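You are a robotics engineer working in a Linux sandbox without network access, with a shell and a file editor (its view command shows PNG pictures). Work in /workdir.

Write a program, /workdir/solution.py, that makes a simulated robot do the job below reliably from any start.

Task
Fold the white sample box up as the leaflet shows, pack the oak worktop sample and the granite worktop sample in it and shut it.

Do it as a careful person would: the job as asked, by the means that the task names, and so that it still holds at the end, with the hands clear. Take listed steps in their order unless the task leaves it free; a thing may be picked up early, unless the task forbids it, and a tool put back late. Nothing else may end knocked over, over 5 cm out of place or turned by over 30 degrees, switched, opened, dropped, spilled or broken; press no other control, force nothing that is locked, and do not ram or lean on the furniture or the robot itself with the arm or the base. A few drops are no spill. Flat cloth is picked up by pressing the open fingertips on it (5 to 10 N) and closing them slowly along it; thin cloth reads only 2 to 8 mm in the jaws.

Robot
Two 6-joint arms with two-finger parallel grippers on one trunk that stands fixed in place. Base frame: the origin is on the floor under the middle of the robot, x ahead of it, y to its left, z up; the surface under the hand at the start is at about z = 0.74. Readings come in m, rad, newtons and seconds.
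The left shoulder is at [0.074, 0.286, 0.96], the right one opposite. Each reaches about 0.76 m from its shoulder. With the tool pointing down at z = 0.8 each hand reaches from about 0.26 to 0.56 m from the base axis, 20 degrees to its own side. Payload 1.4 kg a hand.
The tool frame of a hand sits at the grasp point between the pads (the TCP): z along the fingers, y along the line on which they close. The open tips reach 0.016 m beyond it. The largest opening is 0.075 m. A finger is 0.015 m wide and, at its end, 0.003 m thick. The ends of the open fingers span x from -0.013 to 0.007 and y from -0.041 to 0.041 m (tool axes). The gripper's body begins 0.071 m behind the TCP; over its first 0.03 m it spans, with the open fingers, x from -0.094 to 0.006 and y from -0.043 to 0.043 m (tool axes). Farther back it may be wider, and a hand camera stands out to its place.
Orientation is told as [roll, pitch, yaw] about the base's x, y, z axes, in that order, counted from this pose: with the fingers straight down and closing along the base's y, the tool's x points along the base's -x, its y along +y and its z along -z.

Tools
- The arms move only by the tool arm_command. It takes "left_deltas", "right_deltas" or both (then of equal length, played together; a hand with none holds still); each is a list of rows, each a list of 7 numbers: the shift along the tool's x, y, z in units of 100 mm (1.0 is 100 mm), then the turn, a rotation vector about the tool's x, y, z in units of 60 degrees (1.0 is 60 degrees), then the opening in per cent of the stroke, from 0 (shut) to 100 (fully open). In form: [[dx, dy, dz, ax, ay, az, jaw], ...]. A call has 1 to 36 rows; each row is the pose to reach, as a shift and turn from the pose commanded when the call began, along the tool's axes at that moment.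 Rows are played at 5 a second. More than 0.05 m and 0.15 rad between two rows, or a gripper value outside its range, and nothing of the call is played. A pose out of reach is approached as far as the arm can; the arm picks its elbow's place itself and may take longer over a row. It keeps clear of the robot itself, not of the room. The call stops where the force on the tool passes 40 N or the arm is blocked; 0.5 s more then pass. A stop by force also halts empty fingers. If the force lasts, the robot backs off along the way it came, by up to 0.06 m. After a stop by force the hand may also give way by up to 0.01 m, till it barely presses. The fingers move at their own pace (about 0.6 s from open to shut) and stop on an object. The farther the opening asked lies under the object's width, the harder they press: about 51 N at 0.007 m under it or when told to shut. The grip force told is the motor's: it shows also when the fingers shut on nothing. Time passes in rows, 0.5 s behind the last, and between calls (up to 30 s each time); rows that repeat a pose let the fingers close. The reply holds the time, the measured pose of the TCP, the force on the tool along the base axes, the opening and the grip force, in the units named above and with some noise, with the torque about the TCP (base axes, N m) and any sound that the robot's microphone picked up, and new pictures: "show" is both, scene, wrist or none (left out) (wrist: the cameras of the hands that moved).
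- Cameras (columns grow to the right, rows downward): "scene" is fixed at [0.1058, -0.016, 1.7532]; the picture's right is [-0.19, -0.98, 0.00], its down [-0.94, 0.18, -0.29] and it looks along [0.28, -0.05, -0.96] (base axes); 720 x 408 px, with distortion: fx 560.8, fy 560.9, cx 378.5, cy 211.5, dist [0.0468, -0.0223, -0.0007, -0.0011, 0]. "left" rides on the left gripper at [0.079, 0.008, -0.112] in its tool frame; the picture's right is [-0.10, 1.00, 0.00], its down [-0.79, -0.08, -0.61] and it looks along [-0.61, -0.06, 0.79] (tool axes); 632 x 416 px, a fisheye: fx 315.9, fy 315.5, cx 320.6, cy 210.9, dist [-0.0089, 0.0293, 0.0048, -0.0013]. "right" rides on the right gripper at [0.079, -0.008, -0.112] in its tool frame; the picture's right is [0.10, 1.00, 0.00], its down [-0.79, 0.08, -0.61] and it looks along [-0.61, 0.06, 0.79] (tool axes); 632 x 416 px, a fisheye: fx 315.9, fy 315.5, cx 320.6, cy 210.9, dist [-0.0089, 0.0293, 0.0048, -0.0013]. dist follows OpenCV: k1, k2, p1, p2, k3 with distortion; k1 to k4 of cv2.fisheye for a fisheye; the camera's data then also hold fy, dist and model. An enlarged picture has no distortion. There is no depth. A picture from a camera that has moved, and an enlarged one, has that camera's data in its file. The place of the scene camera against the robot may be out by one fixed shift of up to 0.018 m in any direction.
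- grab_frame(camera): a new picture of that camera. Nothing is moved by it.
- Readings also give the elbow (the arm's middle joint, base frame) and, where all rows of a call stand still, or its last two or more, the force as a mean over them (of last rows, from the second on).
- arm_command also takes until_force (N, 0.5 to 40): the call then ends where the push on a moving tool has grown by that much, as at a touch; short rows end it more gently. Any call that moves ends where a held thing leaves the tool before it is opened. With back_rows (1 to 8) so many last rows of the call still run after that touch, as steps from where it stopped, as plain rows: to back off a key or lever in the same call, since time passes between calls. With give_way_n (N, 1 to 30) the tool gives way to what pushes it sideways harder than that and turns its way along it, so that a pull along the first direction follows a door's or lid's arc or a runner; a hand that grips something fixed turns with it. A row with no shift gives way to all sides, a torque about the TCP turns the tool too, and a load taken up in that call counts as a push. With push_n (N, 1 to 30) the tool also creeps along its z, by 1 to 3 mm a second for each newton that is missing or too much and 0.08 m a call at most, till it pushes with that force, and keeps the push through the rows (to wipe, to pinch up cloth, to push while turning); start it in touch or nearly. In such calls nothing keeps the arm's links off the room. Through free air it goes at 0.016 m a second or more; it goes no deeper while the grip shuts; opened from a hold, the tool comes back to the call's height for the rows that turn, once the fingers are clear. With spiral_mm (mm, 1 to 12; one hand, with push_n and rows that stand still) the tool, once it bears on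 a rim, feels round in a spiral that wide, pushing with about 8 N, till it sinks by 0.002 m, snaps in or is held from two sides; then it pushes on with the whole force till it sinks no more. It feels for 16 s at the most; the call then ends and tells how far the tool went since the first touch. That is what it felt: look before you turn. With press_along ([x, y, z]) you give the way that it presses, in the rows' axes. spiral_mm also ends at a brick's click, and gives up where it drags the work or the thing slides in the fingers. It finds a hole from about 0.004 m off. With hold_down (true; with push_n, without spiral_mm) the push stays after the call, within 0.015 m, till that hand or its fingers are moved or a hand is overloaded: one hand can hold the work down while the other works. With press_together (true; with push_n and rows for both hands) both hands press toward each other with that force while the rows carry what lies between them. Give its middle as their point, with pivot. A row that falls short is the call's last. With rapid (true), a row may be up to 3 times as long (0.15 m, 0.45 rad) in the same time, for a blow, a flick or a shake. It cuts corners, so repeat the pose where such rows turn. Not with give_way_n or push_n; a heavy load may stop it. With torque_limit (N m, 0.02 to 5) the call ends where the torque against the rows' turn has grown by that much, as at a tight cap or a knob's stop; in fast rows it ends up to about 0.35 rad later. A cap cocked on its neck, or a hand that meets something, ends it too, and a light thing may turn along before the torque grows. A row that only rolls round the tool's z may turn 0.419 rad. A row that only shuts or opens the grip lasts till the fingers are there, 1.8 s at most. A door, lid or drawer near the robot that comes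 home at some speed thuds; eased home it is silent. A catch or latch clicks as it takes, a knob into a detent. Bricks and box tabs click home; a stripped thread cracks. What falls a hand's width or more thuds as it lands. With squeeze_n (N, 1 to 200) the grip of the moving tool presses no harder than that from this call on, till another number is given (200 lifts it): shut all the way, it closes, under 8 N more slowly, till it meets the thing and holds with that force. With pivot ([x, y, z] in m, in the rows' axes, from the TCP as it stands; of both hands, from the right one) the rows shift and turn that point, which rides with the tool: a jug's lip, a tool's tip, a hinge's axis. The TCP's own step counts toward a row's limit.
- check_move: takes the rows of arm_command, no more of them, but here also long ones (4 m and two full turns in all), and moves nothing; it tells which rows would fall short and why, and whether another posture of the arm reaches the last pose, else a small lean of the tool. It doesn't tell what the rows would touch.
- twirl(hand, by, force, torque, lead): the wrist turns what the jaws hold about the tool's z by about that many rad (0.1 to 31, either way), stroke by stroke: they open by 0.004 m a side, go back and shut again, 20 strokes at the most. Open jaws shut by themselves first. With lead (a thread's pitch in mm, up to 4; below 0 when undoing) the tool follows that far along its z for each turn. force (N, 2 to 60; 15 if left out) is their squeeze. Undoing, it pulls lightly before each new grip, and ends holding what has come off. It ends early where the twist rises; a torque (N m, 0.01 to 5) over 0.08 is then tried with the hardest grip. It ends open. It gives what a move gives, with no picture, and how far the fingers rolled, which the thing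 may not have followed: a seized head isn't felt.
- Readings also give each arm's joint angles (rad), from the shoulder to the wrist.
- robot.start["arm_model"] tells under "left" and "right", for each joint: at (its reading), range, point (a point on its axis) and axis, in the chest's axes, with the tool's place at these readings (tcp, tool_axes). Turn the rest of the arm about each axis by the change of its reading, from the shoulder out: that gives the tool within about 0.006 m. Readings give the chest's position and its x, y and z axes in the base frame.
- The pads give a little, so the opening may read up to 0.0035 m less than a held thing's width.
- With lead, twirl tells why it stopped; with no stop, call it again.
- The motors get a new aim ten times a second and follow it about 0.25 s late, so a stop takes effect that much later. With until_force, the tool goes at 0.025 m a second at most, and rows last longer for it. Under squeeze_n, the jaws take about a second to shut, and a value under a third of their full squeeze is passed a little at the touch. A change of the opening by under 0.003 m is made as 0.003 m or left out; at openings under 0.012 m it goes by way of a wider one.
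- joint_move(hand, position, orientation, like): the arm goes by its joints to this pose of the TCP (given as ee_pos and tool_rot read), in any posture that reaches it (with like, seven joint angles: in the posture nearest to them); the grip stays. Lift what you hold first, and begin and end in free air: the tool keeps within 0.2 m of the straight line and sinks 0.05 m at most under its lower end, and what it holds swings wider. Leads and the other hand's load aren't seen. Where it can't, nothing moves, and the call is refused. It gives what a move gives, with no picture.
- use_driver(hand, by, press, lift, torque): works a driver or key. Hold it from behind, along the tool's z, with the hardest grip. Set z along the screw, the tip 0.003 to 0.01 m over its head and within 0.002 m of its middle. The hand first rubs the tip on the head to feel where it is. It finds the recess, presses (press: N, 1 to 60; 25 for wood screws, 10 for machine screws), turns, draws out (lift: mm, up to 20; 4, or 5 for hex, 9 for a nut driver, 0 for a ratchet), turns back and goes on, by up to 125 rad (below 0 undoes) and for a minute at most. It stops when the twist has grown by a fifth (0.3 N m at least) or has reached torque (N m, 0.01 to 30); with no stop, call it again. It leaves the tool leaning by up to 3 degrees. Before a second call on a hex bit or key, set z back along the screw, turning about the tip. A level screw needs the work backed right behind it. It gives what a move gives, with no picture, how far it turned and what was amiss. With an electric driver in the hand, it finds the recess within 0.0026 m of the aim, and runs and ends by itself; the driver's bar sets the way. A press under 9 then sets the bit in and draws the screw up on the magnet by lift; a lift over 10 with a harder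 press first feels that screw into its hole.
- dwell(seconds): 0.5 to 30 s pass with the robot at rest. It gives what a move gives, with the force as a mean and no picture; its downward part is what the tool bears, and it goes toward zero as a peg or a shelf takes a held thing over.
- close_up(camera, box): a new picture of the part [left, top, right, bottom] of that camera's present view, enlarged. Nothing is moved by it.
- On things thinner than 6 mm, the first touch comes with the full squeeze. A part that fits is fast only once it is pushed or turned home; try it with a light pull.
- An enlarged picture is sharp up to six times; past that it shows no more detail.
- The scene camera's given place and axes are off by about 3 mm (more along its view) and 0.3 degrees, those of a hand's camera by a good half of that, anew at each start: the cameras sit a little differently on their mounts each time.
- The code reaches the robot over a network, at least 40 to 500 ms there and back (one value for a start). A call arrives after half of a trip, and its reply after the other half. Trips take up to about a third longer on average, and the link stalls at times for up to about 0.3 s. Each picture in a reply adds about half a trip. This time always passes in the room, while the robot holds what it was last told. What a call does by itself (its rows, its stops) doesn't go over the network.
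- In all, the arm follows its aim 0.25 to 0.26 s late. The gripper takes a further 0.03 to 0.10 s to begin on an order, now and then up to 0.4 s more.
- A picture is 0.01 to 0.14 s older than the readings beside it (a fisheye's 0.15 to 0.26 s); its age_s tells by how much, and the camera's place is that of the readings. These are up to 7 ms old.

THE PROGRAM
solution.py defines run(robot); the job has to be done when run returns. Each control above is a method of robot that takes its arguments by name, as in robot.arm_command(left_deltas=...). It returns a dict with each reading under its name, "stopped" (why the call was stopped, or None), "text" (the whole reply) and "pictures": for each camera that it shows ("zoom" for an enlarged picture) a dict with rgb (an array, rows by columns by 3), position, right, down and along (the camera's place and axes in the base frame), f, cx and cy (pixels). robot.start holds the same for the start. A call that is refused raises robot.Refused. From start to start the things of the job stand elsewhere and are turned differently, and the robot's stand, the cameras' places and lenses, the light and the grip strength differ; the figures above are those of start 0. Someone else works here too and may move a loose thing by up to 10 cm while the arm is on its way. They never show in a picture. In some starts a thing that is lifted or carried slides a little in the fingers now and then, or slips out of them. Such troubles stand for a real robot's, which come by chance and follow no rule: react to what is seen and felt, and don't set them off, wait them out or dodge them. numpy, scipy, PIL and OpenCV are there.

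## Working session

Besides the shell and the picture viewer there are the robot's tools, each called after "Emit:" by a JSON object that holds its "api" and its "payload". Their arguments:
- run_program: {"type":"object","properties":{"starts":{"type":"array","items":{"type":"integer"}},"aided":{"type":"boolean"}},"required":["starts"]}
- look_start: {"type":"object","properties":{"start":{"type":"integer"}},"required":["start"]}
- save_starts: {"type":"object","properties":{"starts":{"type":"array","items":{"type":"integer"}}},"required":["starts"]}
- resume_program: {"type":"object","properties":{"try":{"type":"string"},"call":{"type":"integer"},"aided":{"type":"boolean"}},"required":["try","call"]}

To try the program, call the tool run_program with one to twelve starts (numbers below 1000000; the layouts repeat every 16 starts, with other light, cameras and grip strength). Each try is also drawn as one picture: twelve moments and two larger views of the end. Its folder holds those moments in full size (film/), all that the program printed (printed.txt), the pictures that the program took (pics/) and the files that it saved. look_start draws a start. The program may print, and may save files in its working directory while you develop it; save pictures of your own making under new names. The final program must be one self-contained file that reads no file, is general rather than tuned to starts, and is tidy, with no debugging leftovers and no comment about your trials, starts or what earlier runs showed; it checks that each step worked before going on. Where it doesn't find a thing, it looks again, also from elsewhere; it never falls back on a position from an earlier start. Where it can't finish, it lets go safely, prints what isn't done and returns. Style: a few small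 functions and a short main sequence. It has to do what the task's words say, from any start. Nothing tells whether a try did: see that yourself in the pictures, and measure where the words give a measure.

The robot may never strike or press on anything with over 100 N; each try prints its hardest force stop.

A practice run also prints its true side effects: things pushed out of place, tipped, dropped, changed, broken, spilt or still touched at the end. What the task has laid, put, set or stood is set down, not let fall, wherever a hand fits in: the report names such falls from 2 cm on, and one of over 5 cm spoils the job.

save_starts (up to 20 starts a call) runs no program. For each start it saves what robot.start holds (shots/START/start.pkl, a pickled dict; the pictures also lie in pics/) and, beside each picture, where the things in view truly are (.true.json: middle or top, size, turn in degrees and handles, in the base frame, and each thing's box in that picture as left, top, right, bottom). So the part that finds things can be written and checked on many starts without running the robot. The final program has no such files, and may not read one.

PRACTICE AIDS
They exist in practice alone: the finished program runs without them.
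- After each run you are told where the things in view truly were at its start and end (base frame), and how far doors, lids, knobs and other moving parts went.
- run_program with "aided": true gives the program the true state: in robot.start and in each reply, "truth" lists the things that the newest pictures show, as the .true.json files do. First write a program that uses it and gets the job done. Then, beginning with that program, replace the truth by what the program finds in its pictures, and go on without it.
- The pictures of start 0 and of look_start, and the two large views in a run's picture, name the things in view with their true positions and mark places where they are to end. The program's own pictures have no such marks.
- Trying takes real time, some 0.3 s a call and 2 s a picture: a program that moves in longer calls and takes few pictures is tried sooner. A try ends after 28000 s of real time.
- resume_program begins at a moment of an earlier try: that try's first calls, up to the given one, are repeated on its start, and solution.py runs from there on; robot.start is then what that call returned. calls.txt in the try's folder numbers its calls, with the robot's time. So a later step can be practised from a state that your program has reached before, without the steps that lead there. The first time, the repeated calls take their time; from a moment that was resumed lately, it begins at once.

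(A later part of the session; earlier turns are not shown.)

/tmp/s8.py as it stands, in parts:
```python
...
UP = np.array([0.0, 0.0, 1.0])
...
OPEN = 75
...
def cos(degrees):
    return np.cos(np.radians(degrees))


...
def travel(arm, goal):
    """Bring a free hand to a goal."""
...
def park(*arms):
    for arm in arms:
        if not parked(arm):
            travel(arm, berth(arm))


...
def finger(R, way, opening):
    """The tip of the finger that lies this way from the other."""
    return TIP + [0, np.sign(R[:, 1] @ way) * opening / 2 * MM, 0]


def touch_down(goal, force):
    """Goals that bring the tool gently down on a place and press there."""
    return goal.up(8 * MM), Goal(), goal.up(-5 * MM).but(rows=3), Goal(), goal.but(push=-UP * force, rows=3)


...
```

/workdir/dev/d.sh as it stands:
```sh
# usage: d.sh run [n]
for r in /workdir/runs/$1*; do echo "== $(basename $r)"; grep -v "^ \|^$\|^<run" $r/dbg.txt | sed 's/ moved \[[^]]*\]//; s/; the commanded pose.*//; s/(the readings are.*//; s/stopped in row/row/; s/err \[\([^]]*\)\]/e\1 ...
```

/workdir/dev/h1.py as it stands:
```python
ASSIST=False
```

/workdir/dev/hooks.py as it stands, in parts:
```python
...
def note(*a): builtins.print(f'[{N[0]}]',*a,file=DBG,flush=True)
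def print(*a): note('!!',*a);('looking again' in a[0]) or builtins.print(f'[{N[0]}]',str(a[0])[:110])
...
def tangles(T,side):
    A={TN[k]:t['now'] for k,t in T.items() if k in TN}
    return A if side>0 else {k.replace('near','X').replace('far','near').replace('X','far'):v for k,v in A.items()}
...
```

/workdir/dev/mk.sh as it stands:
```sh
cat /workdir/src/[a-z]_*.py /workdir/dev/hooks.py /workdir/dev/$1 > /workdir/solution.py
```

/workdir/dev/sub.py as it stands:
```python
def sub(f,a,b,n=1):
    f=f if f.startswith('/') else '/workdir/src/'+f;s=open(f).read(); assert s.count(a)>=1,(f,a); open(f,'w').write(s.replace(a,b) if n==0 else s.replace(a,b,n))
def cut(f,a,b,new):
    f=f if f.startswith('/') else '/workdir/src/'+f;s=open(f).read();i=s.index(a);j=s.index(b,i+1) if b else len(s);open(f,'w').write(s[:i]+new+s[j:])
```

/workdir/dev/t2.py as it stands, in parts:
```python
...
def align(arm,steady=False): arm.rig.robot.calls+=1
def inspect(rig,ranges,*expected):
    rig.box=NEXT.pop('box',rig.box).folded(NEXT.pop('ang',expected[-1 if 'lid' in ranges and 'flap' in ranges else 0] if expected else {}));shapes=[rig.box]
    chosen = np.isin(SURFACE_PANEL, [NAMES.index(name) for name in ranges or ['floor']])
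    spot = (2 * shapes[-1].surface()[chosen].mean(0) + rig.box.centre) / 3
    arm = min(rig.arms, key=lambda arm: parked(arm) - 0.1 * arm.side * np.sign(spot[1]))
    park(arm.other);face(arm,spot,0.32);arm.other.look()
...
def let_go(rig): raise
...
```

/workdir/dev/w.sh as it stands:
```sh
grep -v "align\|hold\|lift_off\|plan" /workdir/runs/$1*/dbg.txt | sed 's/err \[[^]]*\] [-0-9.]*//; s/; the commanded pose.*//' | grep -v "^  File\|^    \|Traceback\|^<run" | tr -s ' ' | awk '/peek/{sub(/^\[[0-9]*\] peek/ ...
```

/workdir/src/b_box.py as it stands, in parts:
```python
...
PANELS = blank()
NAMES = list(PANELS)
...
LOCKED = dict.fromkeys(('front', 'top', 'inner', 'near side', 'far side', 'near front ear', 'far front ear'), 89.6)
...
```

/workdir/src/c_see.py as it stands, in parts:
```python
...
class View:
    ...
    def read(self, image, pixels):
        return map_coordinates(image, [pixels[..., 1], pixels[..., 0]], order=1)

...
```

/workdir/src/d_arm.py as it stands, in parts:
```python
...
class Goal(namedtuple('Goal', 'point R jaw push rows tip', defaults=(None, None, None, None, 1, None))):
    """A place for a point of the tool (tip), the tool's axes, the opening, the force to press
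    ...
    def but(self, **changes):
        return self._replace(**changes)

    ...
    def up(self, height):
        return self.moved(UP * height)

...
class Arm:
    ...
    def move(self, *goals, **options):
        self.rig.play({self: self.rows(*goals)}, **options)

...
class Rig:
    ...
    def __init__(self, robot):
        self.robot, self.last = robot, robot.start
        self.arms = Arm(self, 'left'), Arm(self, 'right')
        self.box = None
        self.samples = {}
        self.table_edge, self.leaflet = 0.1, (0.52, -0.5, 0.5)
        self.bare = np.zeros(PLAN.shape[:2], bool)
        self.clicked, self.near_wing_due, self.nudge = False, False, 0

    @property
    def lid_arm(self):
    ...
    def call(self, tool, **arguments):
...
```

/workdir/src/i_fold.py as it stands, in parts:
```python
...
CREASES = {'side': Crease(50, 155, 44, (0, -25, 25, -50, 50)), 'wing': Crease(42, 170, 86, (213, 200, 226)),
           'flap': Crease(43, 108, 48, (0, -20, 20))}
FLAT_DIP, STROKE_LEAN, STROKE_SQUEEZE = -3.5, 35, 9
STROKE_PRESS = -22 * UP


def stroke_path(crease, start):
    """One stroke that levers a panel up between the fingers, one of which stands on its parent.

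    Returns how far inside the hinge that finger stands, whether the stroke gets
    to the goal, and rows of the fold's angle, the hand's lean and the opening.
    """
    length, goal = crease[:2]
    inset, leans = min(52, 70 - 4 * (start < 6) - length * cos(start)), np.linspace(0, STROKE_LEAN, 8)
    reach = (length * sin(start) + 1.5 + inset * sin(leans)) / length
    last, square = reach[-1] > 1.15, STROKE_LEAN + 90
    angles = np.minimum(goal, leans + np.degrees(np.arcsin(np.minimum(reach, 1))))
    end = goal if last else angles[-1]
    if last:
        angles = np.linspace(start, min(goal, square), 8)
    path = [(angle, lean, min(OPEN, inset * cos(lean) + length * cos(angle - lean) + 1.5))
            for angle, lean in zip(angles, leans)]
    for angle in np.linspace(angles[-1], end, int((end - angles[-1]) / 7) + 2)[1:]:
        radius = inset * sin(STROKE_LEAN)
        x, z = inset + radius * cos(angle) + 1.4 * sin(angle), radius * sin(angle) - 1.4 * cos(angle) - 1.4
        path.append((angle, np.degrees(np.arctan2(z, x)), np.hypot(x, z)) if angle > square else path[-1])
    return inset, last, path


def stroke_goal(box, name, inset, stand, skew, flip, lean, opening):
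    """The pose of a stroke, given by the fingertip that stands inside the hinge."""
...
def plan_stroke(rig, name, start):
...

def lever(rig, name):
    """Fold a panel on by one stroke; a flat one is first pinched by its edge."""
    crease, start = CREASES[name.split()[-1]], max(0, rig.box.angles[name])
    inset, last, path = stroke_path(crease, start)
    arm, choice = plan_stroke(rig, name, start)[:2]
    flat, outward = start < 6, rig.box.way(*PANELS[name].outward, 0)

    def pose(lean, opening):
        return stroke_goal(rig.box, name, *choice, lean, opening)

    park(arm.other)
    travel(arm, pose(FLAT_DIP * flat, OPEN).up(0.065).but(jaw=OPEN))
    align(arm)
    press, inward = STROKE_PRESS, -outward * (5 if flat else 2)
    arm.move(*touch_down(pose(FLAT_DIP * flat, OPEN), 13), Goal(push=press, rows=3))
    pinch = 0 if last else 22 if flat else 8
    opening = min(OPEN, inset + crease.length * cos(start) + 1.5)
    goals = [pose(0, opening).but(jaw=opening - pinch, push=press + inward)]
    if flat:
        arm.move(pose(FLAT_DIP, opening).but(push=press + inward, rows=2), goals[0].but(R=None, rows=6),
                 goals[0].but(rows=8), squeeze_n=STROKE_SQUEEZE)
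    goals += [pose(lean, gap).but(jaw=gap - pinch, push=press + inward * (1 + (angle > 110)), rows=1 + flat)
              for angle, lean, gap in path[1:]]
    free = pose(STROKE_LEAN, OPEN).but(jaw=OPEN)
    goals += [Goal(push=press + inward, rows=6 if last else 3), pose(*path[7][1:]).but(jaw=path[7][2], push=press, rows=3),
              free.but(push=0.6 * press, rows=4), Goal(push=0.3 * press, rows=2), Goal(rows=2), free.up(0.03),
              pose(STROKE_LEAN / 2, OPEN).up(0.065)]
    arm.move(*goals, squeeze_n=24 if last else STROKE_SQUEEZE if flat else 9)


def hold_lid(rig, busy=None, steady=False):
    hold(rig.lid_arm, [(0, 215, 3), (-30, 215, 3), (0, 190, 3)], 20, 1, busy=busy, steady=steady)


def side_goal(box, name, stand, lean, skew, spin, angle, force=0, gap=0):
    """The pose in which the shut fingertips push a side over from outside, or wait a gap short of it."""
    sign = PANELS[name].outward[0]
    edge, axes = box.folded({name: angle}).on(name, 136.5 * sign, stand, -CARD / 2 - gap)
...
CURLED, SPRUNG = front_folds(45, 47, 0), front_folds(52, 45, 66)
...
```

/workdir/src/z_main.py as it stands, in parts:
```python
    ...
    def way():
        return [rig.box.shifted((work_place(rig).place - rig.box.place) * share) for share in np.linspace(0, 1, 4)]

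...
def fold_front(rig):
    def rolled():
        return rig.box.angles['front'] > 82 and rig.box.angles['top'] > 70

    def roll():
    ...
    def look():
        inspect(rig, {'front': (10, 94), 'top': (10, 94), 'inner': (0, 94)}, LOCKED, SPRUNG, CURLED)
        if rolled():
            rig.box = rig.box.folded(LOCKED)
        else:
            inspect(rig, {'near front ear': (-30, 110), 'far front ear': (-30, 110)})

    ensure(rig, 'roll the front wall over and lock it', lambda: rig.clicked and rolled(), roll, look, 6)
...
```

Emit:
{"api": "resume_program", "payload": {"try": "132_start0", "call": 56, "aided": true}}

```text
start 0: the program ran to its end; ended at 173 s after 29 calls; force stops 0; side effects: sample box is still touched; picture: runs/136_start0/film.png
truly, at the start (base frame, m): white sample box middle [0.377, -0.12, 0.741], turned 13.0 degrees; oak worktop sample middle [0.419, 0.227, 0.75], turned -45.0 degrees; white sample box inside top [0.376, -0.118, 0.743], turned 13.0 degrees; granite worktop sample middle [0.349, -0.433, 0.75], turned 15.0 degrees; white sample box left lid wing middle [0.233, 0.052, 0.741], turned to 0.0 degrees (shut 90.0, open 0.0); white sample box lid middle [0.332, 0.072, 0.741], turned to 0.0 degrees (shut 90.0, open 0.0); white sample box lid flap middle [0.311, 0.161, 0.741], turned to 0.0 degrees (shut 90.0, open 0.0); white sample box left back ear middle [0.246, -0.047, 0.741], turned to 0.0 degrees (shut 90.0, open 0.0); white sample box back wall middle [0.354, -0.021, 0.741], turned to -0.0 degrees (shut 90.0, open 0.0); white sample box left front ear middle [0.292, -0.245, 0.741], turned to -0.0 degrees (shut 90.0, open 0.0); white sample box right lid wing middle [0.429, 0.098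, 0.741], turned to 0.0 degrees (shut 90.0, open 0.0); white sample box wall top middle [0.406, -0.246, 0.741], turned to -0.0 degrees (shut 90.0, open 0.0); white sample box front wall middle [0.4, -0.219, 0.741], turned to -0.0 degrees (shut 90.0, open 0.0); white sample box inner wall middle [0.412, -0.272, 0.741], turned to 0.0 degrees (shut 90.0, open 0.0); white sample box left side middle [0.268, -0.145, 0.741], turned to 0.0 degrees (shut 90.0, open 0.0); white sample box right back ear middle [0.462, 0.004, 0.741], turned to 0.0 degrees (shut 90.0, open 0.0)
truly, at the end (base frame, m): white sample box middle [0.37, -0.124, 0.741], turned 14.0 degrees; oak worktop sample middle [0.419, 0.227, 0.75], turned -45.0 degrees; white sample box inside top [0.369, -0.122, 0.743], turned 14.0 degrees; granite worktop sample middle [0.349, -0.433, 0.75], turned 15.0 degrees; white sample box right side middle [0.478, -0.097, 0.741], turned to 0.1 degrees (shut 90.0, open 0.0); white sample box right lid wing middle [0.419, 0.095, 0.742], turned to 0.0 degrees (shut 90.0, open 0.0); white sample box right back ear middle [0.453, 0.001, 0.742], turned to 0.1 degrees (shut 90.0, open 0.0); white sample box right front ear middle [0.502, -0.196, 0.742], turned to 0.0 degrees (shut 90.0, open 0.0); white sample box lid middle [0.322, 0.068, 0.742], turned to -0.1 degrees (shut 90.0, open 0.0); white sample box front wall middle [0.395, -0.222, 0.742], turned to 0.2 degrees (shut 90.0, open 0.0); white sample box back wall middle [0.345, -0.026, 0.742], turned to 0.1 degrees (shut 90.0, open 0.0); white sample box lid flap middle [0.299, 0.156, 0.742], turned to 0.0 degrees (shut 90.0, open 0.0); white sample box wall top middle [0.401, -0.249, 0.742], turned to -0.0 degrees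 (shut 90.0, open 0.0); white sample box inner wall middle [0.408, -0.276, 0.742], turned to -0.0 degrees (shut 90.0, open 0.0); white sample box left side middle [0.262, -0.151, 0.742], turned to 0.2 degrees (shut 90.0, open 0.0); leaflet middle [0.637, 0.009, 0.873], turned -88.0 degrees
truly, parts that move: white sample box left lid wing turns from 90 (shut) to 0 (open) degrees: 0 at the start, 0 to 0 on the way, -0 at the end; white sample box lid turns from 90 (shut) to 0 (open) degrees: 0 at the start, -0.1 to 0 on the way, -0.1 at the end; white sample box lid flap turns from 90 (shut) to 0 (open) degrees: 0 at the start, 0 to 0 on the way, 0 at the end; white sample box left back ear turns from 90 (shut) to 0 (open) degrees: 0 at the start, 0 to 0 on the way, 0 at the end; white sample box back wall turns from 90 (shut) to 0 (open) degrees: -0 at the start, -0 to 0.1 on the way, 0.1 at the end; white sample box left front ear turns from 90 (shut) to 0 (open) degrees: -0 at the start, -0 to -0 on the way, -0 at the end; white sample box right lid wing turns from 90 (shut) to 0 (open) degrees: 0 at the start, 0 to 0 on the way, 0 at the end; white sample box wall top turns from 90 (shut) to 0 (open) degrees: -0 at the start, -0 to -0 on the way, -0 at the end
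```

```bash
cd /workdir; cat runs/136*/dbg.txt | cut -c1-200
```

```text
[64] down [70.6  0.9 -0.8] [145.   -0.6  -5.2] o74 g0 [-6 -3 18] 0.0 [ 377 -120]
[67] pinch [72.1  2.9 -3.6] [134.2   2.1  -7.1] o62 g12 [ 4  0 19] 0.3 [ 379 -120]
[70] level [71.   3.1 -3.9] [132.9   2.3  -4.6] o62 g12 [ 8  1 19] 3.8 [ 379 -120]
[73] 2.5 [69.8  3.5 -4.1] [131.7   2.9  -2.2] o62 g11 [ 9  1 18] 7.1 [ 378 -120]
[76] 5 [68.6  3.3 -4.1] [130.    2.9   0.1] o62 g11 [ 8  1 18] 10.0 [ 378 -121]
[79] 7.5 [67.8  3.8 -4.4] [129.    3.6   1.8] o62 g10 [11  2 18] 12.6 [ 377 -121]
[82] 10 [64.9  3.4 -4.5] [125.2   3.4   3.9] o61 g6 [ 9  1 18] 14.9 [ 375 -122]
[85] 12.5 [60.   2.4 -4.7] [103.8   2.3   1.8] o44 g0 [ 4  0 17] 0.1 [ 370 -124]
[85] real 34
```

View /workdir/runs/136_start0/zoom.png

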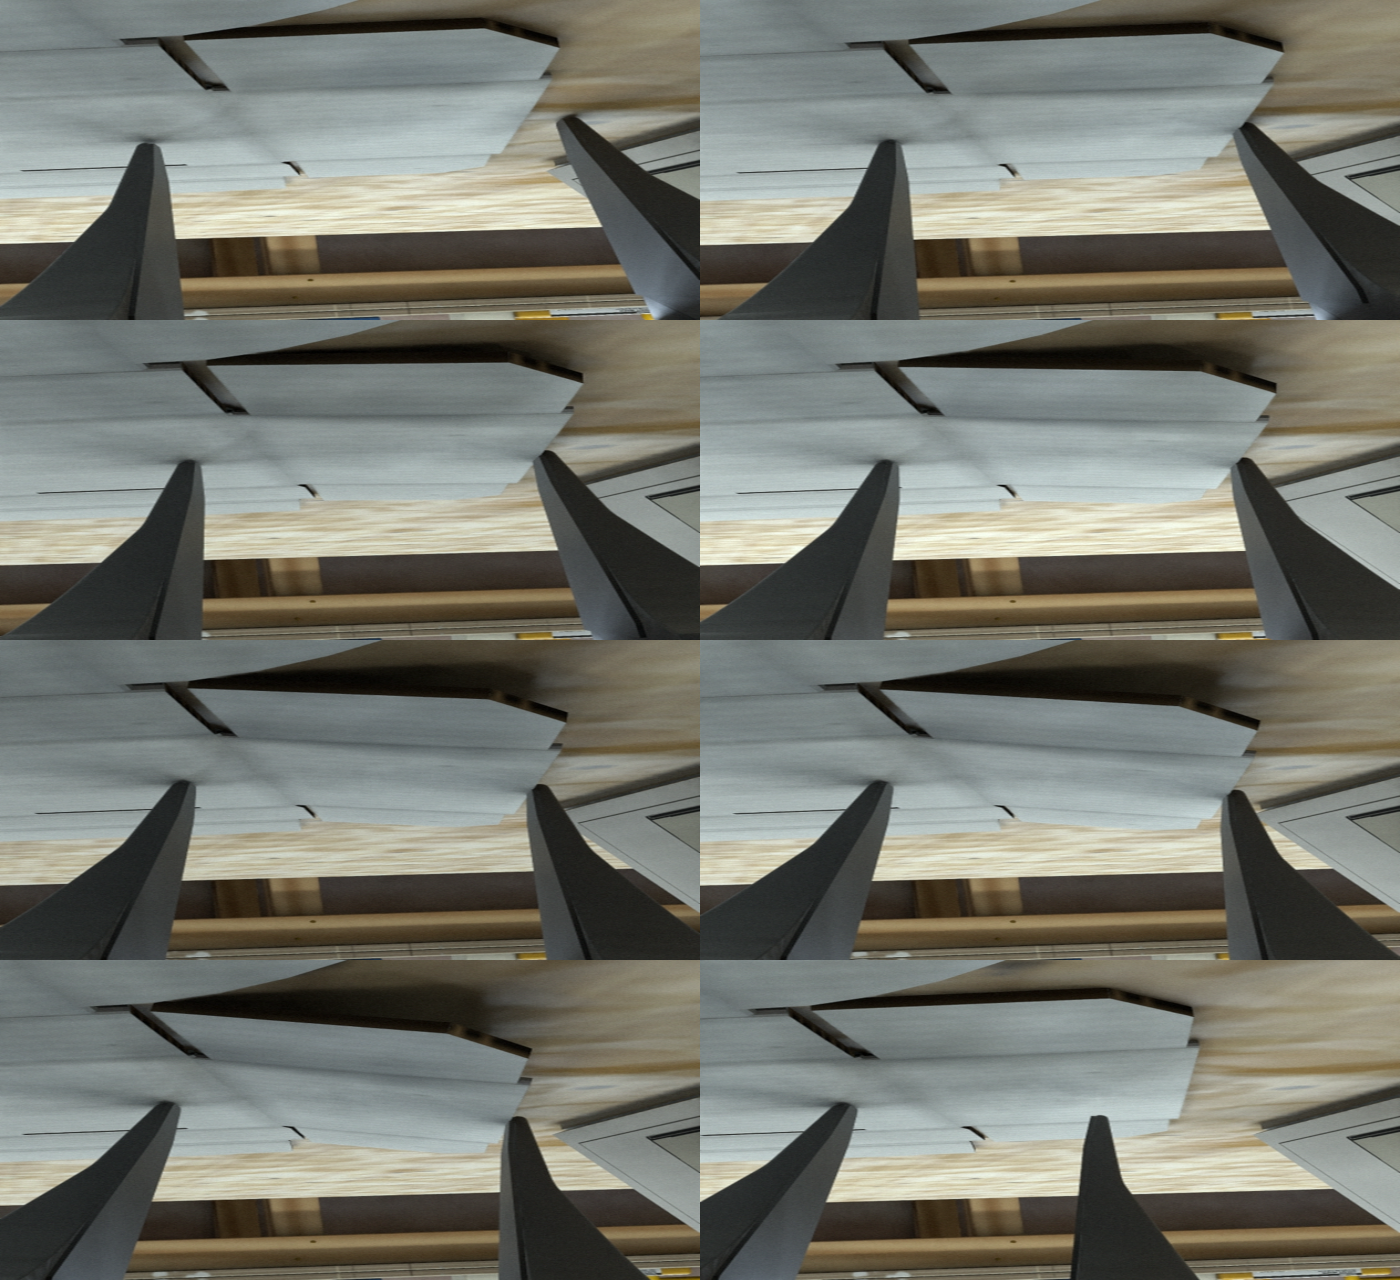

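```bash
cd /workdir/dev; cat > /tmp/p.py <<'E'
exec(open('sub.py').read())
sub('i_fold.py',"press, inward = STROKE_PRESS, -outward * (5 if flat else 2)","press, inward = STROKE_PRESS, -outward * (INWARD[0] - INWARD[1] * outward[0] if flat else 2)")
sub('i_fold.py',"STROKE_PRESS = -22 * UP\n","STROKE_PRESS = -22 * UP\nINWARD = [3, 2]\n")
E
python /tmp/p.py; cat > h2.py <<'E'
FROM=('132_start0',56);WATCH=('lever',);ASSIST=False
def main(rig):
    for name in ('far side','far wing','flap'):
        try: lever(rig,name)
        except Setback as e: print(str(e));let_go(rig)
        inspect(rig,{name:(0,60)})
E
sh mk.sh h2.py; grep "see fs" ../runs/132_start{2,1,15,10}/dbg.txt | cut -c9-100 | head -30
```

```text
132_start2/dbg.txt:[140] see fs=1/0 moved [-1.4  1.5  0.5] err [ 7.4 17.7] 2.9 1.00 0.96
132_start2/dbg.txt:[149] see fs=1/0 moved [-0.7  0.2  0.7] err [ 7.  17.5] 3.2 1.00 0.92
132_start2/dbg.txt:[158] see fs=0/0 moved [-1.   1.8  0.6] err [ 7.4 18.4] 3.5 1.00 0.91
132_start2/dbg.txt:[174] see fs=6/6 moved [-0.8  2.1  0.4] err [ 6.4 17.4] 2.6 0.99 0.96
132_start2/dbg.txt:[181] see fs=21/22 moved [-5.5  2.4 -0.2] err [ 7.7 18.3] 3.0 1.00 0.95
132_start2/dbg.txt:[188] see fs=31/35 moved [-5.5  2.3 -0.4] err [ 7.5 17.2] 3.5 0.97 0.94
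132_start2/dbg.txt:[195] see fs=44/49* moved [-1.6  1.   0.4] err [ 6.8 17.2] 3.5 0.94 0.92
132_start2/dbg.txt:[208] see fs=82/81 ffe=-7/-6 fbe=-7/-6 moved [-10.1   1.5  -2.4] err [ 8.
132_start2/dbg.txt:[221] see fs=88/87 ffe=-15/-14 fbe=-15/-14 moved [3.  1.  0.2] err [ 7.7 
132_start1/dbg.txt:[127] see fs=-0/0 moved [-3.2  1.  -1.2] err [-6.9  3.2] -0.2 0.99 0.86
132_start1/dbg.txt:[136] see fs=-0/0 moved [-8.6  0.  -1.5] err [-6.7  3.5] -0.1 0.98 0.82
132_start1/dbg.txt:[145] see fs=-0/0 moved [-2.6  1.9 -1.6] err [-7.8  3.7] -0.2 0.99 0.82
132_start1/dbg.txt:[161] see fs=-0/0 moved [-14.3  -0.1  -1.7] err [-6.7  3.3] -0.1 1.00 0.8
132_start1/dbg.txt:[177] see fs=3/3 moved [-5.7  0.1 -1. ] err [-6.7  3.4] -0.5 1.00 0.82
132_start1/dbg.txt:[186] see fs=4/4 moved [-1.1  0.1 -0.9] err [-7.1  3.5] 0.4 0.99 0.83
132_start1/dbg.txt:[195] see fs=10/10 moved [-3.4 -0.3 -0.8] err [-6.6  2.8] 0.2 0.99 0.82
132_start1/dbg.txt:[202] see fs=26/27 moved [-1.   1.6  0. ] err [-6.9  2.7] 0.0 0.99 0.81
132_start1/dbg.txt:[216] see fs=43/44 moved [ 0.1 -0.8  0.2] err [-7.9  3.3] 0.0 0.97 0.83
132_start1/dbg.txt:[223] see fs=64/61 moved [-0.8 -0.4 -0.1] err [-7.5  3.3] -0.2 0.98 0.82
132_start1/dbg.txt:[236] see fs=84/83 ffe=-7/-6 fbe=-7/-7 moved [-9.8  0.6 -2.5] err [-6.   
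132_start1/dbg.txt:[256] see fs=88/87 ffe=-13/-14 fbe=-14/-14 moved [ 0.1  0.6 -0.3] err [-5
132_start10/dbg.txt:[147] see fs=2/2 moved [-2.2 -0.9  0.1] err [ 4.6 -0.9] -0.4 1.00 0.92
132_start10/dbg.txt:[156] see fs=10/11 moved [-3.4  0.2 -1. ] err [ 4.7 -1. ] -0.5 0.99 0.94
132_start10/dbg.txt:[163] see fs=24/27 moved [-1.3  3.  -0.2] err [ 5.1 -0.8] -0.9 1.00 0.92
132_start10/dbg.txt:[170] see fs=31/42* moved [1.2 2.  0.4] err [ 4.9 -0.8] -0.9 0.99 0.92
132_start10/dbg.txt:[177] see fs=59/53* moved [5.9 0.4 0.1] err [ 5.1 -1.8] -0.8 1.00 0.92
132_start10/dbg.txt:[190] see fs=85/84 ffe=-9/-9 fbe=-10/-10 moved [ 0.7 -0.8  0.1] err [ 5.
132_start10/dbg.txt:[203] see fs=89/88 ffe=-17/-18 fbe=-18/-18 moved [1.6 0.  0.2] err [ 6.2
```

Emit:
{"api": "resume_program", "payload": {"try": "132_start0", "call": 56, "aided": true}}

```text
start 0: the program ran to its end; ended at 256 s after 38 calls; force stops 0; side effects: none; picture: runs/137_start0/film.png
truly, at the start (base frame, m): white sample box middle [0.377, -0.12, 0.741], turned 13.0 degrees; oak worktop sample middle [0.419, 0.227, 0.75], turned -45.0 degrees; white sample box inside top [0.376, -0.118, 0.743], turned 13.0 degrees; granite worktop sample middle [0.349, -0.433, 0.75], turned 15.0 degrees; white sample box left lid wing middle [0.233, 0.052, 0.741], turned to 0.0 degrees (shut 90.0, open 0.0); white sample box lid middle [0.332, 0.072, 0.741], turned to 0.0 degrees (shut 90.0, open 0.0); white sample box lid flap middle [0.311, 0.161, 0.741], turned to 0.0 degrees (shut 90.0, open 0.0); white sample box left back ear middle [0.246, -0.047, 0.741], turned to 0.0 degrees (shut 90.0, open 0.0); white sample box back wall middle [0.354, -0.021, 0.741], turned to -0.0 degrees (shut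 90.0, open 0.0); white sample box left front ear middle [0.292, -0.245, 0.741], turned to -0.0 degrees (shut 90.0, open 0.0); white sample box right lid wing middle [0.429, 0.098, 0.741], turned to 0.0 degrees (shut 90.0, open 0.0); white sample box wall top middle [0.406, -0.246, 0.741], turned to -0.0 degrees (shut 90.0, open 0.0); white sample box front wall middle [0.4, -0.219, 0.741], turned to -0.0 degrees (shut 90.0, open 0.0); white sample box inner wall middle [0.412, -0.272, 0.741], turned to 0.0 degrees (shut 90.0, open 0.0); white sample box left side middle [0.268, -0.145, 0.741], turned to 0.0 degrees (shut 90.0, open 0.0); white sample box right back ear middle [0.462, 0.004, 0.741], turned to 0.0 degrees (shut 90.0, open 0.0)
truly, at the end (base frame, m): white sample box middle [0.372, -0.117, 0.742], turned 13.0 degrees; oak worktop sample middle [0.419, 0.227, 0.75], turned -45.0 degrees; white sample box inside top [0.372, -0.116, 0.743], turned 13.0 degrees; granite worktop sample middle [0.349, -0.433, 0.75], turned 15.0 degrees; white sample box lid middle [0.328, 0.075, 0.741], turned to 0.0 degrees (shut 90.0, open 0.0); white sample box left lid wing middle [0.23, 0.055, 0.742], turned to 0.2 degrees (shut 90.0, open 0.0); white sample box lid flap middle [0.308, 0.164, 0.743], turned to 3.9 degrees (shut 90.0, open 0.0); white sample box back wall middle [0.35, -0.019, 0.742], turned to -0.0 degrees (shut 90.0, open 0.0); white sample box left back ear middle [0.242, -0.044, 0.742], turned to 0.2 degrees (shut 90.0, open 0.0); white sample box right lid wing middle [0.426, 0.1, 0.742], turned to 0.2 degrees (shut 90.0, open 0.0); white sample box left front ear middle [0.287, -0.242, 0.742], turned to 0.1 degrees (shut 90.0, open 0.0); white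 sample box right back ear middle [0.458, 0.006, 0.742], turned to 0.0 degrees (shut 90.0, open 0.0); white sample box inner wall middle [0.407, -0.27, 0.742], turned to -0.0 degrees (shut 90.0, open 0.0); white sample box wall top middle [0.401, -0.243, 0.742], turned to -0.0 degrees (shut 90.0, open 0.0); white sample box left side middle [0.264, -0.142, 0.742], turned to 0.1 degrees (shut 90.0, open 0.0); white sample box front wall middle [0.395, -0.216, 0.742], turned to 0.1 degrees (shut 90.0, open 0.0)
truly, parts that move: white sample box left lid wing turns from 90 (shut) to 0 (open) degrees: 0 at the start, 0 to 0.2 on the way, 0.2 at the end; white sample box lid turns from 90 (shut) to 0 (open) degrees: 0 at the start, -0.1 to 0.1 on the way, 0 at the end; white sample box lid flap turns from 90 (shut) to 0 (open) degrees: 0 at the start, 0 to 3.9 on the way, 3.9 at the end; white sample box left back ear turns from 90 (shut) to 0 (open) degrees: 0 at the start, 0 to 0.2 on the way, 0.2 at the end; white sample box back wall turns from 90 (shut) to 0 (open) degrees: -0 at the start, -0.1 to 0.1 on the way, -0 at the end; white sample box left front ear turns from 90 (shut) to 0 (open) degrees: -0 at the start, -0 to 0.2 on the way, 0.1 at the end; white sample box right lid wing turns from 90 (shut) to 0 (open) degrees: 0 at the start, 0 to 3.4 on the way, 0.2 at the end; white sample box wall top turns from 90 (shut) to 0 (open) degrees: -0 at the start, -0 to -0 on the way, -0 at the end
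```

```bash
cd /workdir; sh dev/w.sh 137
```

```text
[60] lever r [69. 1.8 -0.5] aim [70.4 -0. 3. ] F [-2.6 -0.2 18.5] o 74.5 
[62] lever r [71.8 2.8 -2.6] aim [70.4 -0. 3. ] F [ 4.8 1.5 19. ] o 59.8 fs=3.7
[65] lever r [71. -0.2 68.7] aim [70.4 -0. 68. ] F [-4.8 -2.7 0.3] o 74.5 fs=0.9
[69] see fs=1/1 moved [-5. -3.4 -0.2] 1.00 0.96
[73] lever l [ 58.4 216.7 0.9] aim [ 58.1 213. 3. ] F [-4.4 2. 18.5] o 74.5 
[75] lever l [ 56.4 214.4 0.2] aim [ 58.1 213. 3. ] F [ 3. -1.8 20. ] o 64.3 fw=3.4
[78] lever l [ 59.3 212.8 67.4] aim [ 58.1 213. 68. ] F [-3. 4. 0.2] o 74.5 fw=0.2
[82] see fw=0/0 moved [ 2.9 0.9 -0.1] 0.99 0.96
[85] lever l [ 15.8 250.9 1. ] aim [ 20. 245.7 3. ] F [-0.1 -4.3 17.9] o 74.1 
[87] lever l [ 15. 248.3 0.8] aim [ 20. 245.7 3. ] F [ 0.2 3.7 21.1] o 61.2 flap=3.8
[90] lever l [ 19.6 248.2 67.7] aim [ 20. 245.7 68. ] F [ 1.2 -1.4 -0.7] o 75.1 
[94] see flap=4/4 moved [-3.5 2.6 -0.2] 1.00 0.95
[94] real 107
```

```bash
cd /workdir/dev; cat > h2.py <<'E'
FROM=('132_start0',56);WATCH=();ASSIST=False
def trial(rig,name,squeeze,inw,P=22,dip=-3.5,again=False,ramp=0,inset=None):
    note('TRIAL',name,squeeze,inw,P,dip,again,ramp,inset)
    crease=CREASES[name.split()[-1]]
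    ins,last,path=stroke_path(crease,0);arm,choice=plan_stroke(rig,name,0)[:2];outward=rig.box.way(*PANELS[name].outward,0)
    inset=inset or ins;choice=(inset,*choice[1:])
    park(arm.other)
    pose=lambda lean,opening: stroke_goal(rig.box,name,*choice,lean,opening)
    travel(arm,pose(dip,OPEN).up(0.065).but(jaw=OPEN));align(arm)
    out=[]
    def shot(tag):
        o=arm.opening();La=rig.last;p,Rm=arm.pose();B=rig.box
        Q=[p+Rm@finger(Rm,s*outward,o)-B.centre for s in (-1,1)];F=np.array(La[arm.name+'_force']);g=La[arm.name+'_grasp_force']
        rig.call('grab_frame',camera='scene');A=tangles(TRUTH[0],B.lid_side)
        out.append(f"{tag}: x{Q[0]@outward*1e3-PANELS[name].hinge:.0f} dz{(Q[1][2]-Q[0][2])*1e3:.1f} o{o:.1f} g{g:.0f} F{F@outward:.0f} A{A.get(name)} b{TRUTH[0]['box']['centre'][0]*1e3:.0f}")
    press,inward=-P*UP,-outward*inw
    try:
      arm.move(*touch_down(pose(dip,OPEN),13),Goal(push=press,rows=3))
      opening=inset+crease.length+1.5;g0=pose(0,opening).but(jaw=opening-22,push=press+inward)
      arm.move(pose(dip,opening).but(push=press+inward,rows=2),g0.but(R=None,rows=6),g0.but(rows=8),squeeze_n=squeeze);shot('L')
      for k,lean in enumerate((4,8,11,14)):
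        gap=inset*cos(lean)+crease.length+1.5
        arm.move(pose(lean,gap).but(jaw=gap-22-ramp*(k+1),push=press+inward,rows=2),**(dict(squeeze_n=squeeze+0.5*(k+1)) if again else {}));shot(lean)
    except Setback as e: print(str(e)[:50])
    note(' | '.join(out))
    arm.move(Goal(jaw=OPEN,push=0.6*press,rows=4),Goal(rows=3),pose(5,OPEN).up(0.065))
def main(rig):
    trial(rig,'far side',14,3)
    trial(rig,'far side',10,3,ramp=4)
    trial(rig,'far side',10,3,again=True)
    trial(rig,'far side',18,3,P=25)
E
sh mk.sh h2.py
```

```text
(no output)
```

Emit:
{"api": "resume_program", "payload": {"try": "132_start0", "call": 56, "aided": true}}

```text
start 0: the program ran to its end; ended at 268 s after 57 calls; force stops 0; side effects: none; picture: runs/138_start0/film.png
truly, at the start (base frame, m): white sample box middle [0.377, -0.12, 0.741], turned 13.0 degrees; oak worktop sample middle [0.419, 0.227, 0.75], turned -45.0 degrees; white sample box inside top [0.376, -0.118, 0.743], turned 13.0 degrees; granite worktop sample middle [0.349, -0.433, 0.75], turned 15.0 degrees; white sample box left lid wing middle [0.233, 0.052, 0.741], turned to 0.0 degrees (shut 90.0, open 0.0); white sample box lid middle [0.332, 0.072, 0.741], turned to 0.0 degrees (shut 90.0, open 0.0); white sample box lid flap middle [0.311, 0.161, 0.741], turned to 0.0 degrees (shut 90.0, open 0.0); white sample box left back ear middle [0.246, -0.047, 0.741], turned to 0.0 degrees (shut 90.0, open 0.0); white sample box back wall middle [0.354, -0.021, 0.741], turned to -0.0 degrees (shut 90.0, open 0.0); white sample box left front ear middle [0.292, -0.245, 0.741], turned to -0.0 degrees (shut 90.0, open 0.0); white sample box right lid wing middle [0.429, 0.098,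 0.741], turned to 0.0 degrees (shut 90.0, open 0.0); white sample box wall top middle [0.406, -0.246, 0.741], turned to -0.0 degrees (shut 90.0, open 0.0); white sample box front wall middle [0.4, -0.219, 0.741], turned to -0.0 degrees (shut 90.0, open 0.0); white sample box inner wall middle [0.412, -0.272, 0.741], turned to 0.0 degrees (shut 90.0, open 0.0); white sample box left side middle [0.268, -0.145, 0.741], turned to 0.0 degrees (shut 90.0, open 0.0); white sample box right back ear middle [0.462, 0.004, 0.741], turned to 0.0 degrees (shut 90.0, open 0.0)
truly, at the end (base frame, m): white sample box middle [0.365, -0.124, 0.741], turned 14.0 degrees; oak worktop sample middle [0.419, 0.227, 0.75], turned -45.0 degrees; white sample box inside top [0.365, -0.123, 0.743], turned 14.0 degrees; granite worktop sample middle [0.349, -0.433, 0.75], turned 15.0 degrees; white sample box right side middle [0.473, -0.097, 0.745], turned to 9.3 degrees (shut 90.0, open 0.0); white sample box right front ear middle [0.498, -0.197, 0.745], turned to -0.0 degrees (shut 90.0, open 0.0); white sample box right back ear middle [0.448, 0.0, 0.745], turned to 0.0 degrees (shut 90.0, open 0.0); white sample box front wall middle [0.39, -0.223, 0.742], turned to 0.1 degrees (shut 90.0, open 0.0); white sample box back wall middle [0.34, -0.026, 0.741], turned to 0.0 degrees (shut 90.0, open 0.0); leaflet middle [0.637, 0.009, 0.873], turned -88.0 degrees; white sample box wall top middle [0.397, -0.25, 0.742], turned to -0.0 degrees (shut 90.0, open 0.0); white sample box inner wall middle [0.404, -0.276, 0.742], turned to -0.0 degrees (shut 90.0, open 0.0); white sample box right lid wing middle [0.414, 0.095, 0.742], turned to 0.0 degrees (shut 90.0, open 0.0); white sample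 box left side middle [0.258, -0.152, 0.742], turned to 0.1 degrees (shut 90.0, open 0.0); white sample box lid middle [0.317, 0.067, 0.742], turned to -0.0 degrees (shut 90.0, open 0.0); white sample box left front ear middle [0.283, -0.251, 0.742], turned to 0.1 degrees (shut 90.0, open 0.0)
truly, parts that move: white sample box left lid wing turns from 90 (shut) to 0 (open) degrees: 0 at the start, 0 to 0 on the way, 0 at the end; white sample box lid turns from 90 (shut) to 0 (open) degrees: 0 at the start, -0.2 to 0 on the way, -0 at the end; white sample box lid flap turns from 90 (shut) to 0 (open) degrees: 0 at the start, 0 to 0 on the way, 0 at the end; white sample box left back ear turns from 90 (shut) to 0 (open) degrees: 0 at the start, 0 to 0 on the way, 0 at the end; white sample box back wall turns from 90 (shut) to 0 (open) degrees: -0 at the start, -0 to 0.2 on the way, 0 at the end; white sample box left front ear turns from 90 (shut) to 0 (open) degrees: -0 at the start, -0 to 0.1 on the way, 0.1 at the end; white sample box right lid wing turns from 90 (shut) to 0 (open) degrees: 0 at the start, 0 to 0 on the way, 0 at the end; white sample box wall top turns from 90 (shut) to 0 (open) degrees: -0 at the start, -0 to -0 on the way, -0 at the end
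```

```bash
cd /workdir; cat runs/138*/dbg.txt | cut -c1-300
```

```text
[56] TRIAL far side 14 3 22 -3.5 False 0 None
[70] L: x-15 dz-0.5 o63.2 g10 F7 A3.7 b379 | 4: x-17 dz3.7 o62.9 g9 F7 A9.0 b379 | 8: x-18 dz7.7 o62.6 g14 F8 A14.1 b378 | 11: x-18 dz10.6 o62.2 g13 F9 A17.9 b378 | 14: x-19 dz13.7 o61.9 g11 F8 A21.7 b378
[71] TRIAL far side 10 3 22 -3.5 False 4 None
[84] L: x-14 dz-0.3 o60.9 g11 F6 A8.8 b380 | 4: x-15 dz3.7 o60.5 g10 F7 A13.9 b379 | 8: x-16 dz7.5 o60.2 g8 F7 A18.7 b379 | 11: x-16 dz9.9 o59.8 g6 F9 A22.0 b379 | 14: x-15 dz12.2 o54.7 g9 F5 A21.4 b376
[85] TRIAL far side 10 3 22 -3.5 True 0 None
[98] L: x-17 dz-0.7 o64.6 g6 F6 A10.2 b376 | 4: x-17 dz3.3 o62.2 g9 F7 A15.4 b375 | 8: x-18 dz7.7 o61.9 g7 F7 A20.8 b375 | 11: x-18 dz10.6 o61.2 g12 F7 A24.9 b375 | 14: x-19 dz13.1 o60.9 g10 F7 A28.2 b375
[99] TRIAL far side 18 3 25 -3.5 False 0 None
[112] L: x-13 dz-0.3 o60.5 g15 F6 A12.7 b377 | 4: x-14 dz3.6 o60.2 g16 F4 A17.9 b377 | 8: x-15 dz7.7 o59.5 g14 F6 A23.3 b377 | 11: x-10 dz10.0 o54.1 g9 F3 A26.1 b377 | 14: x-6 dz10.6 o45.6 g2 F7 A24.9 b372
[113] real 134
```

```bash
cd /workdir/dev; cat > /tmp/p.py <<'E'
exec(open('sub.py').read())
cut('i_fold.py',"FLAT_DIP, STROKE_LEAN, STROKE_SQUEEZE","def stroke_path",'''FLAT_DIP, STROKE_LEAN = -3.5, 35
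STROKE_PRESS = -22 * UP


''')
cut('i_fold.py',"def lever(rig, name):","def hold_lid",'''def lever(rig, name):
    """Fold a panel on by one stroke.

    A flat one is first lifted by friction on its edge. Too little push lets the edge slip
    and too much drags the box, so the push is varied from try to try.
    """
    crease, start = CREASES[name.split()[-1]], max(0, rig.box.angles[name])
    inset, last, path = stroke_path(crease, start)
    arm, choice = plan_stroke(rig, name, start)[:2]
    flat, outward = start < 6, rig.box.way(*PANELS[name].outward, 0)
    press, inward, pinch = STROKE_PRESS, -2 * outward, 0 if last else 8

    def pose(lean, opening):
        return stroke_goal(rig.box, name, *choice, lean, opening)

    if flat:
        inward, pinch = -outward * ((4, 5.5, 2.5)[rig.flat_strokes[name] % 3] - outward[0]), 22
        rig.flat_strokes[name] += 1
    park(arm.other)
    travel(arm, pose(FLAT_DIP * flat, OPEN).up(0.065).but(jaw=OPEN))
    align(arm)
    arm.move(*touch_down(pose(FLAT_DIP * flat, OPEN), 13), Goal(push=press, rows=3))
    opening = min(OPEN, inset + crease.length * cos(start) + 1.5)
    goals = [pose(lean, gap).but(jaw=gap - pinch, push=press + inward * (1 + (angle > 110)), rows=1 + flat)
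             for angle, lean, gap in ((start, 0, opening), *path[1:])]
    if flat:
        arm.move(pose(FLAT_DIP, opening).but(push=press + inward, rows=2), goals[0].but(R=None, rows=6),
                 goals[0].but(rows=8), *(goal.but(rows=4) for goal in goals[1:5]), squeeze_n=13)
        goals = goals[5:]
    free = pose(STROKE_LEAN, OPEN).but(jaw=OPEN)
    goals += [Goal(push=press + inward, rows=6 if last else 3),
              pose(*path[7][1:]).but(jaw=path[7][2], push=press, rows=3), free.but(push=0.6 * press, rows=4),
              Goal(push=0.3 * press, rows=2), Goal(rows=2), free.up(0.03), pose(STROKE_LEAN / 2, OPEN).up(0.065)]
    arm.move(*goals, squeeze_n=24 if last else 9)


''')
sub('d_arm.py',"        self.clicked, self.near_wing_due, self.nudge = False, False, 0\n","        self.clicked, self.near_wing_due, self.nudge = False, False, 0\n        self.flat_strokes = dict.fromkeys(NAMES, 0)\n")
sub('z_main.py',"""        return rig.box.angles['front'] > 82 and rig.box.angles['top'] > 70
""","""        return rig.box.angles['front'] > 74
""")
sub('z_main.py',"""        inspect(rig, {'front': (10, 94), 'top': (10, 94), 'inner': (0, 94)}, LOCKED, SPRUNG, CURLED)
""","""        inspect(rig, {'front': (10, 94), 'top': (10, 94)}, LOCKED, SPRUNG, CURLED)
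""")
sub('z_main.py',"""            inspect(rig, {'near front ear': (-30, 110), 'far front ear': (-30, 110)})
""","""            inspect(rig, {'inner': (0, 80), 'near front ear': (-30, 110), 'far front ear': (-30, 110)})
""")
E
python /tmp/p.py; cat > h2.py <<'E'
FROM=('132_start0',56);WATCH=('lever',);ASSIST=False
def main(rig):
    for name in ('far side','far wing','flap'):
        try: lever(rig,name)
        except Setback as e: print(str(e));let_go(rig)
        inspect(rig,{name:(0,60)})
E
sh mk.sh h2.py; sh d.sh 132_start4 22 200; sh d.sh 132_start15 100 160 | grep -A22 "^\[4[67][0-9]\]" | head -30
```

```text
== 132_start4
[453] see fw=40/46* e-10.1 -4. -0.8 0.93 0.95
[461] see fw=91/90 e-10.3 -3.6 -0.9 0.92 0.95
[470] see flap=22/23 e-10.6 -2.8 -0.8 0.92 0.96
[477] see flap=43/45 e-10.4 -3.2 -0.7 0.93 0.96
[484] see flap=55/55 e-11.1 -3.2 -0.7 0.93 0.95
[497] see back=18/18 lid=-0/-0 e-10.3 -2.6 -1.3 0.94 0.94
[509] see back=50/49 lid=1/2 e-11.2 -3.4 -1.4 0.88 0.91
[511] align take l [-0.8 -8.7 2.1] [ 0.4 0.4 -1.2 -0.2 0.4 0. ] e-13. -5.1 -0.3
[516] see back=40/34* e-10.1 -2.7 0.1 0.88 0.93
[518] oak [348. 396. 156.] e 1. -1. -1
[525] see e-8.5 -1.3 -1.3 0.85 0.93
[528] oak [316. -32. 93.] e-8. -2. -1
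[530] granite [ 416. -460. 90.] e-16. -6. 1
[536] see e-12.2 -0.6 -1.1 0.91 0.60
[538] granite [392. -28. 93.] e-5. 0. 1
[540] align hold r [ 3.3 -5.2 0.6] [ 0.4 -0.4 -2. 0.3 0.2 0. ] e-8.9 -5.8 -0.5
[558] see back=52/50 lid=40/43 flap=72/71 e-10.8 -10.2 -1.6 0.80 0.66
[560] align take r [2.4 5.5 0.2] [-0.2 0.3 -1.6 0.3 -0.1 0.2] e-8.4 -4.7 -1.5
[566] see e-11.5 -8. -1.4 0.86 0.59
[605] !! END the box was lost from sight
[605] ['shut_box', 'ensure', 'look', 'inspect', 'inspect', 'search']
[605] real 1663
[465] see back=35/36 lid=1/0 e-8.8 -2.4 -0.5 0.90 0.82
[469] oak [592. 236. 90.] e-5. -7. 0
[471] oak none [0.597, 0.243, 0.75]
[473] oak [592. 236. 90.] e-5. -7. 0
[475] oak none [0.597, 0.243, 0.75]
[477] oak [592. 236. 90.] e-5. -7. 0
[479] oak none [0.597, 0.243, 0.75]
[481] oak [592. 236. 90.] e-5. -7. 0
[483] oak none [0.597, 0.243, 0.75]
[485] oak [592. 236. 90.] e-5. -7. 0
[487] oak none [0.597, 0.243, 0.75]
[489] oak [592. 236. 90.] e-5. -7. 0
[489] !! pack the oak sample: the hand could not be brought over the sample; looking again
[495] see flap=50/54* e-10. -3.5 -0.9 0.90 0.83
[497] oak [592. 240. 90.] e-5. -3. 0
[499] oak none [0.597, 0.243, 0.75]
[501] oak [592. 240. 90.] e-5. -3. 0
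[503] swing
[504] oak none [0.597, 0.243, 0.75]
[506] oak [592. 236. 90.] e-5. -7. 0
[508] oak none [0.597, 0.243, 0.75]
[510] oak [592. 236. 90.] e-5. -7. 0
[512] oak none [0.597, 0.243, 0.75]
[514] oak [592. 240. 90.] e-5. -3. 0
[516] oak none [0.597, 0.243, 0.75]
[518] oak [592. 236. 90.] e-5. -7. 0
[520] oak none [0.597, 0.243, 0.75]
[522] oak [592. 236. 90.] e-5. -7. 0
[522] !! pack the oak sample: the hand could not be brought over the sample; looking again
```

Emit:
{"api": "resume_program", "payload": {"try": "132_start0", "call": 56, "aided": true}}

```text
start 0: the program ran to its end; ended at 261 s after 37 calls; force stops 0; side effects: none; picture: runs/139_start0/film.png
truly, at the start (base frame, m): white sample box middle [0.377, -0.12, 0.741], turned 13.0 degrees; oak worktop sample middle [0.419, 0.227, 0.75], turned -45.0 degrees; white sample box inside top [0.376, -0.118, 0.743], turned 13.0 degrees; granite worktop sample middle [0.349, -0.433, 0.75], turned 15.0 degrees; white sample box left lid wing middle [0.233, 0.052, 0.741], turned to 0.0 degrees (shut 90.0, open 0.0); white sample box lid middle [0.332, 0.072, 0.741], turned to 0.0 degrees (shut 90.0, open 0.0); white sample box lid flap middle [0.311, 0.161, 0.741], turned to 0.0 degrees (shut 90.0, open 0.0); white sample box left back ear middle [0.246, -0.047, 0.741], turned to 0.0 degrees (shut 90.0, open 0.0); white sample box back wall middle [0.354, -0.021, 0.741], turned to -0.0 degrees (shut 90.0, open 0.0); white sample box left front ear middle [0.292, -0.245, 0.741], turned to -0.0 degrees (shut 90.0, open 0.0); white sample box right lid wing middle [0.429, 0.098, 0.741], turned to 0.0 degrees (shut 90.0, open 0.0); white sample box wall top middle [0.406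, -0.246, 0.741], turned to -0.0 degrees (shut 90.0, open 0.0); white sample box front wall middle [0.4, -0.219, 0.741], turned to -0.0 degrees (shut 90.0, open 0.0); white sample box inner wall middle [0.412, -0.272, 0.741], turned to 0.0 degrees (shut 90.0, open 0.0); white sample box left side middle [0.268, -0.145, 0.741], turned to 0.0 degrees (shut 90.0, open 0.0); white sample box right back ear middle [0.462, 0.004, 0.741], turned to 0.0 degrees (shut 90.0, open 0.0)
truly, at the end (base frame, m): white sample box middle [0.377, -0.139, 0.742], turned 13.0 degrees; oak worktop sample middle [0.419, 0.227, 0.75], turned -45.0 degrees; white sample box inside top [0.376, -0.137, 0.743], turned 13.0 degrees; granite worktop sample middle [0.349, -0.433, 0.75], turned 15.0 degrees; white sample box lid middle [0.334, 0.054, 0.742], turned to -0.0 degrees (shut 90.0, open 0.0); white sample box left lid wing middle [0.235, 0.035, 0.742], turned to 0.3 degrees (shut 90.0, open 0.0); white sample box lid flap middle [0.314, 0.142, 0.746], turned to 13.0 degrees (shut 90.0, open 0.0); white sample box back wall middle [0.355, -0.04, 0.742], turned to -0.0 degrees (shut 90.0, open 0.0); white sample box left back ear middle [0.246, -0.065, 0.742], turned to 0.1 degrees (shut 90.0, open 0.0); white sample box right lid wing middle [0.431, 0.079, 0.745], turned to 10.1 degrees (shut 90.0, open 0.0); white sample box left front ear middle [0.291, -0.263, 0.742], turned to 0.0 degrees (shut 90.0, open 0.0); white sample box inner wall middle [0.411, -0.292, 0.742], turned to -0.0 degrees (shut 90.0, open 0.0); white sample box right back ear middle [0.463, -0.016, 0.745], turned to 0.0 degrees (shut 90.0, open 0.0); white sample box wall top middle [0.405, -0.265, 0.742],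 turned to 0.0 degrees (shut 90.0, open 0.0); white sample box front wall middle [0.399, -0.238, 0.742], turned to 0.1 degrees (shut 90.0, open 0.0); white sample box left side middle [0.268, -0.163, 0.742], turned to 0.1 degrees (shut 90.0, open 0.0)
truly, parts that move: white sample box left lid wing turns from 90 (shut) to 0 (open) degrees: 0 at the start, 0 to 0.3 on the way, 0.3 at the end; white sample box lid turns from 90 (shut) to 0 (open) degrees: 0 at the start, -0.1 to 0.1 on the way, -0 at the end; white sample box lid flap turns from 90 (shut) to 0 (open) degrees: 0 at the start, 0 to 31.4 on the way, 13 at the end; white sample box left back ear turns from 90 (shut) to 0 (open) degrees: 0 at the start, 0 to 0.1 on the way, 0.1 at the end; white sample box back wall turns from 90 (shut) to 0 (open) degrees: -0 at the start, -0.1 to 0.1 on the way, -0 at the end; white sample box left front ear turns from 90 (shut) to 0 (open) degrees: -0 at the start, -0 to -0 on the way, 0 at the end; white sample box right lid wing turns from 90 (shut) to 0 (open) degrees: 0 at the start, 0 to 10.1 on the way, 10.1 at the end; white sample box wall top turns from 90 (shut) to 0 (open) degrees: -0 at the start, -0 to -0 on the way, 0 at the end
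```

```bash
cd /workdir; sh dev/w.sh 139
```

```text
[60] lever r [69.2 1.2 -0.7] aim [70.4 0. 3. ] F [-0.1 0.6 18.5] o 74.5 
[62] lever r [59.3 3.1 -8.5] aim [70.4 0. 3. ] F [ 5.3 0.5 16.7] o 46.2 fs=8.1
[64] lever r [70.3 0.1 68.5] aim [70.4 0. 68. ] F [-6.2 -1.6 0.2] o 74.8 
[68] see fs=8/8 moved [-5.6 -3.8 -0.1] 0.99 0.96
[72] lever l [ 58.3 215.5 1.4] aim [ 58.1 213. 3. ] F [-1.8 -2.2 18.5] o 74.5 
[74] lever l [ 51.5 214.1 -2.6] aim [ 58.1 213. 3. ] F [ 3.4 -0.8 17. ] o 50.0 fw=10.1
[76] lever l [ 58.5 211.2 69.4] aim [ 58.1 213. 68. ] F [-2.1 1.5 0.1] o 75.1 
[80] see fw=11/10 moved [ 1. 1.3 -0.1] 1.00 0.95
[83] lever l [ 14.9 252.1 1. ] aim [ 20. 245.7 3. ] F [-1.2 -2.4 17.6] o 74.5 
[85] lever l [ 15. 252.4 -1.3] aim [ 20. 245.7 3. ] F [ 1.3 2.6 18.5] o 47.3 flap=31.2
[87] STOP stopped in row 10 (left hand): the held thing left the tool
[88] lever l [ 22.3 237.6 55.4] aim [ 20. 245.7 68. ] F [ 3.9 -3. -1. ] o 74.5 flap=13.0
[91] swing
[93] see flap=11/13 moved [ 4.8 -17. -0.5] 1.00 0.96
[93] real 127
```

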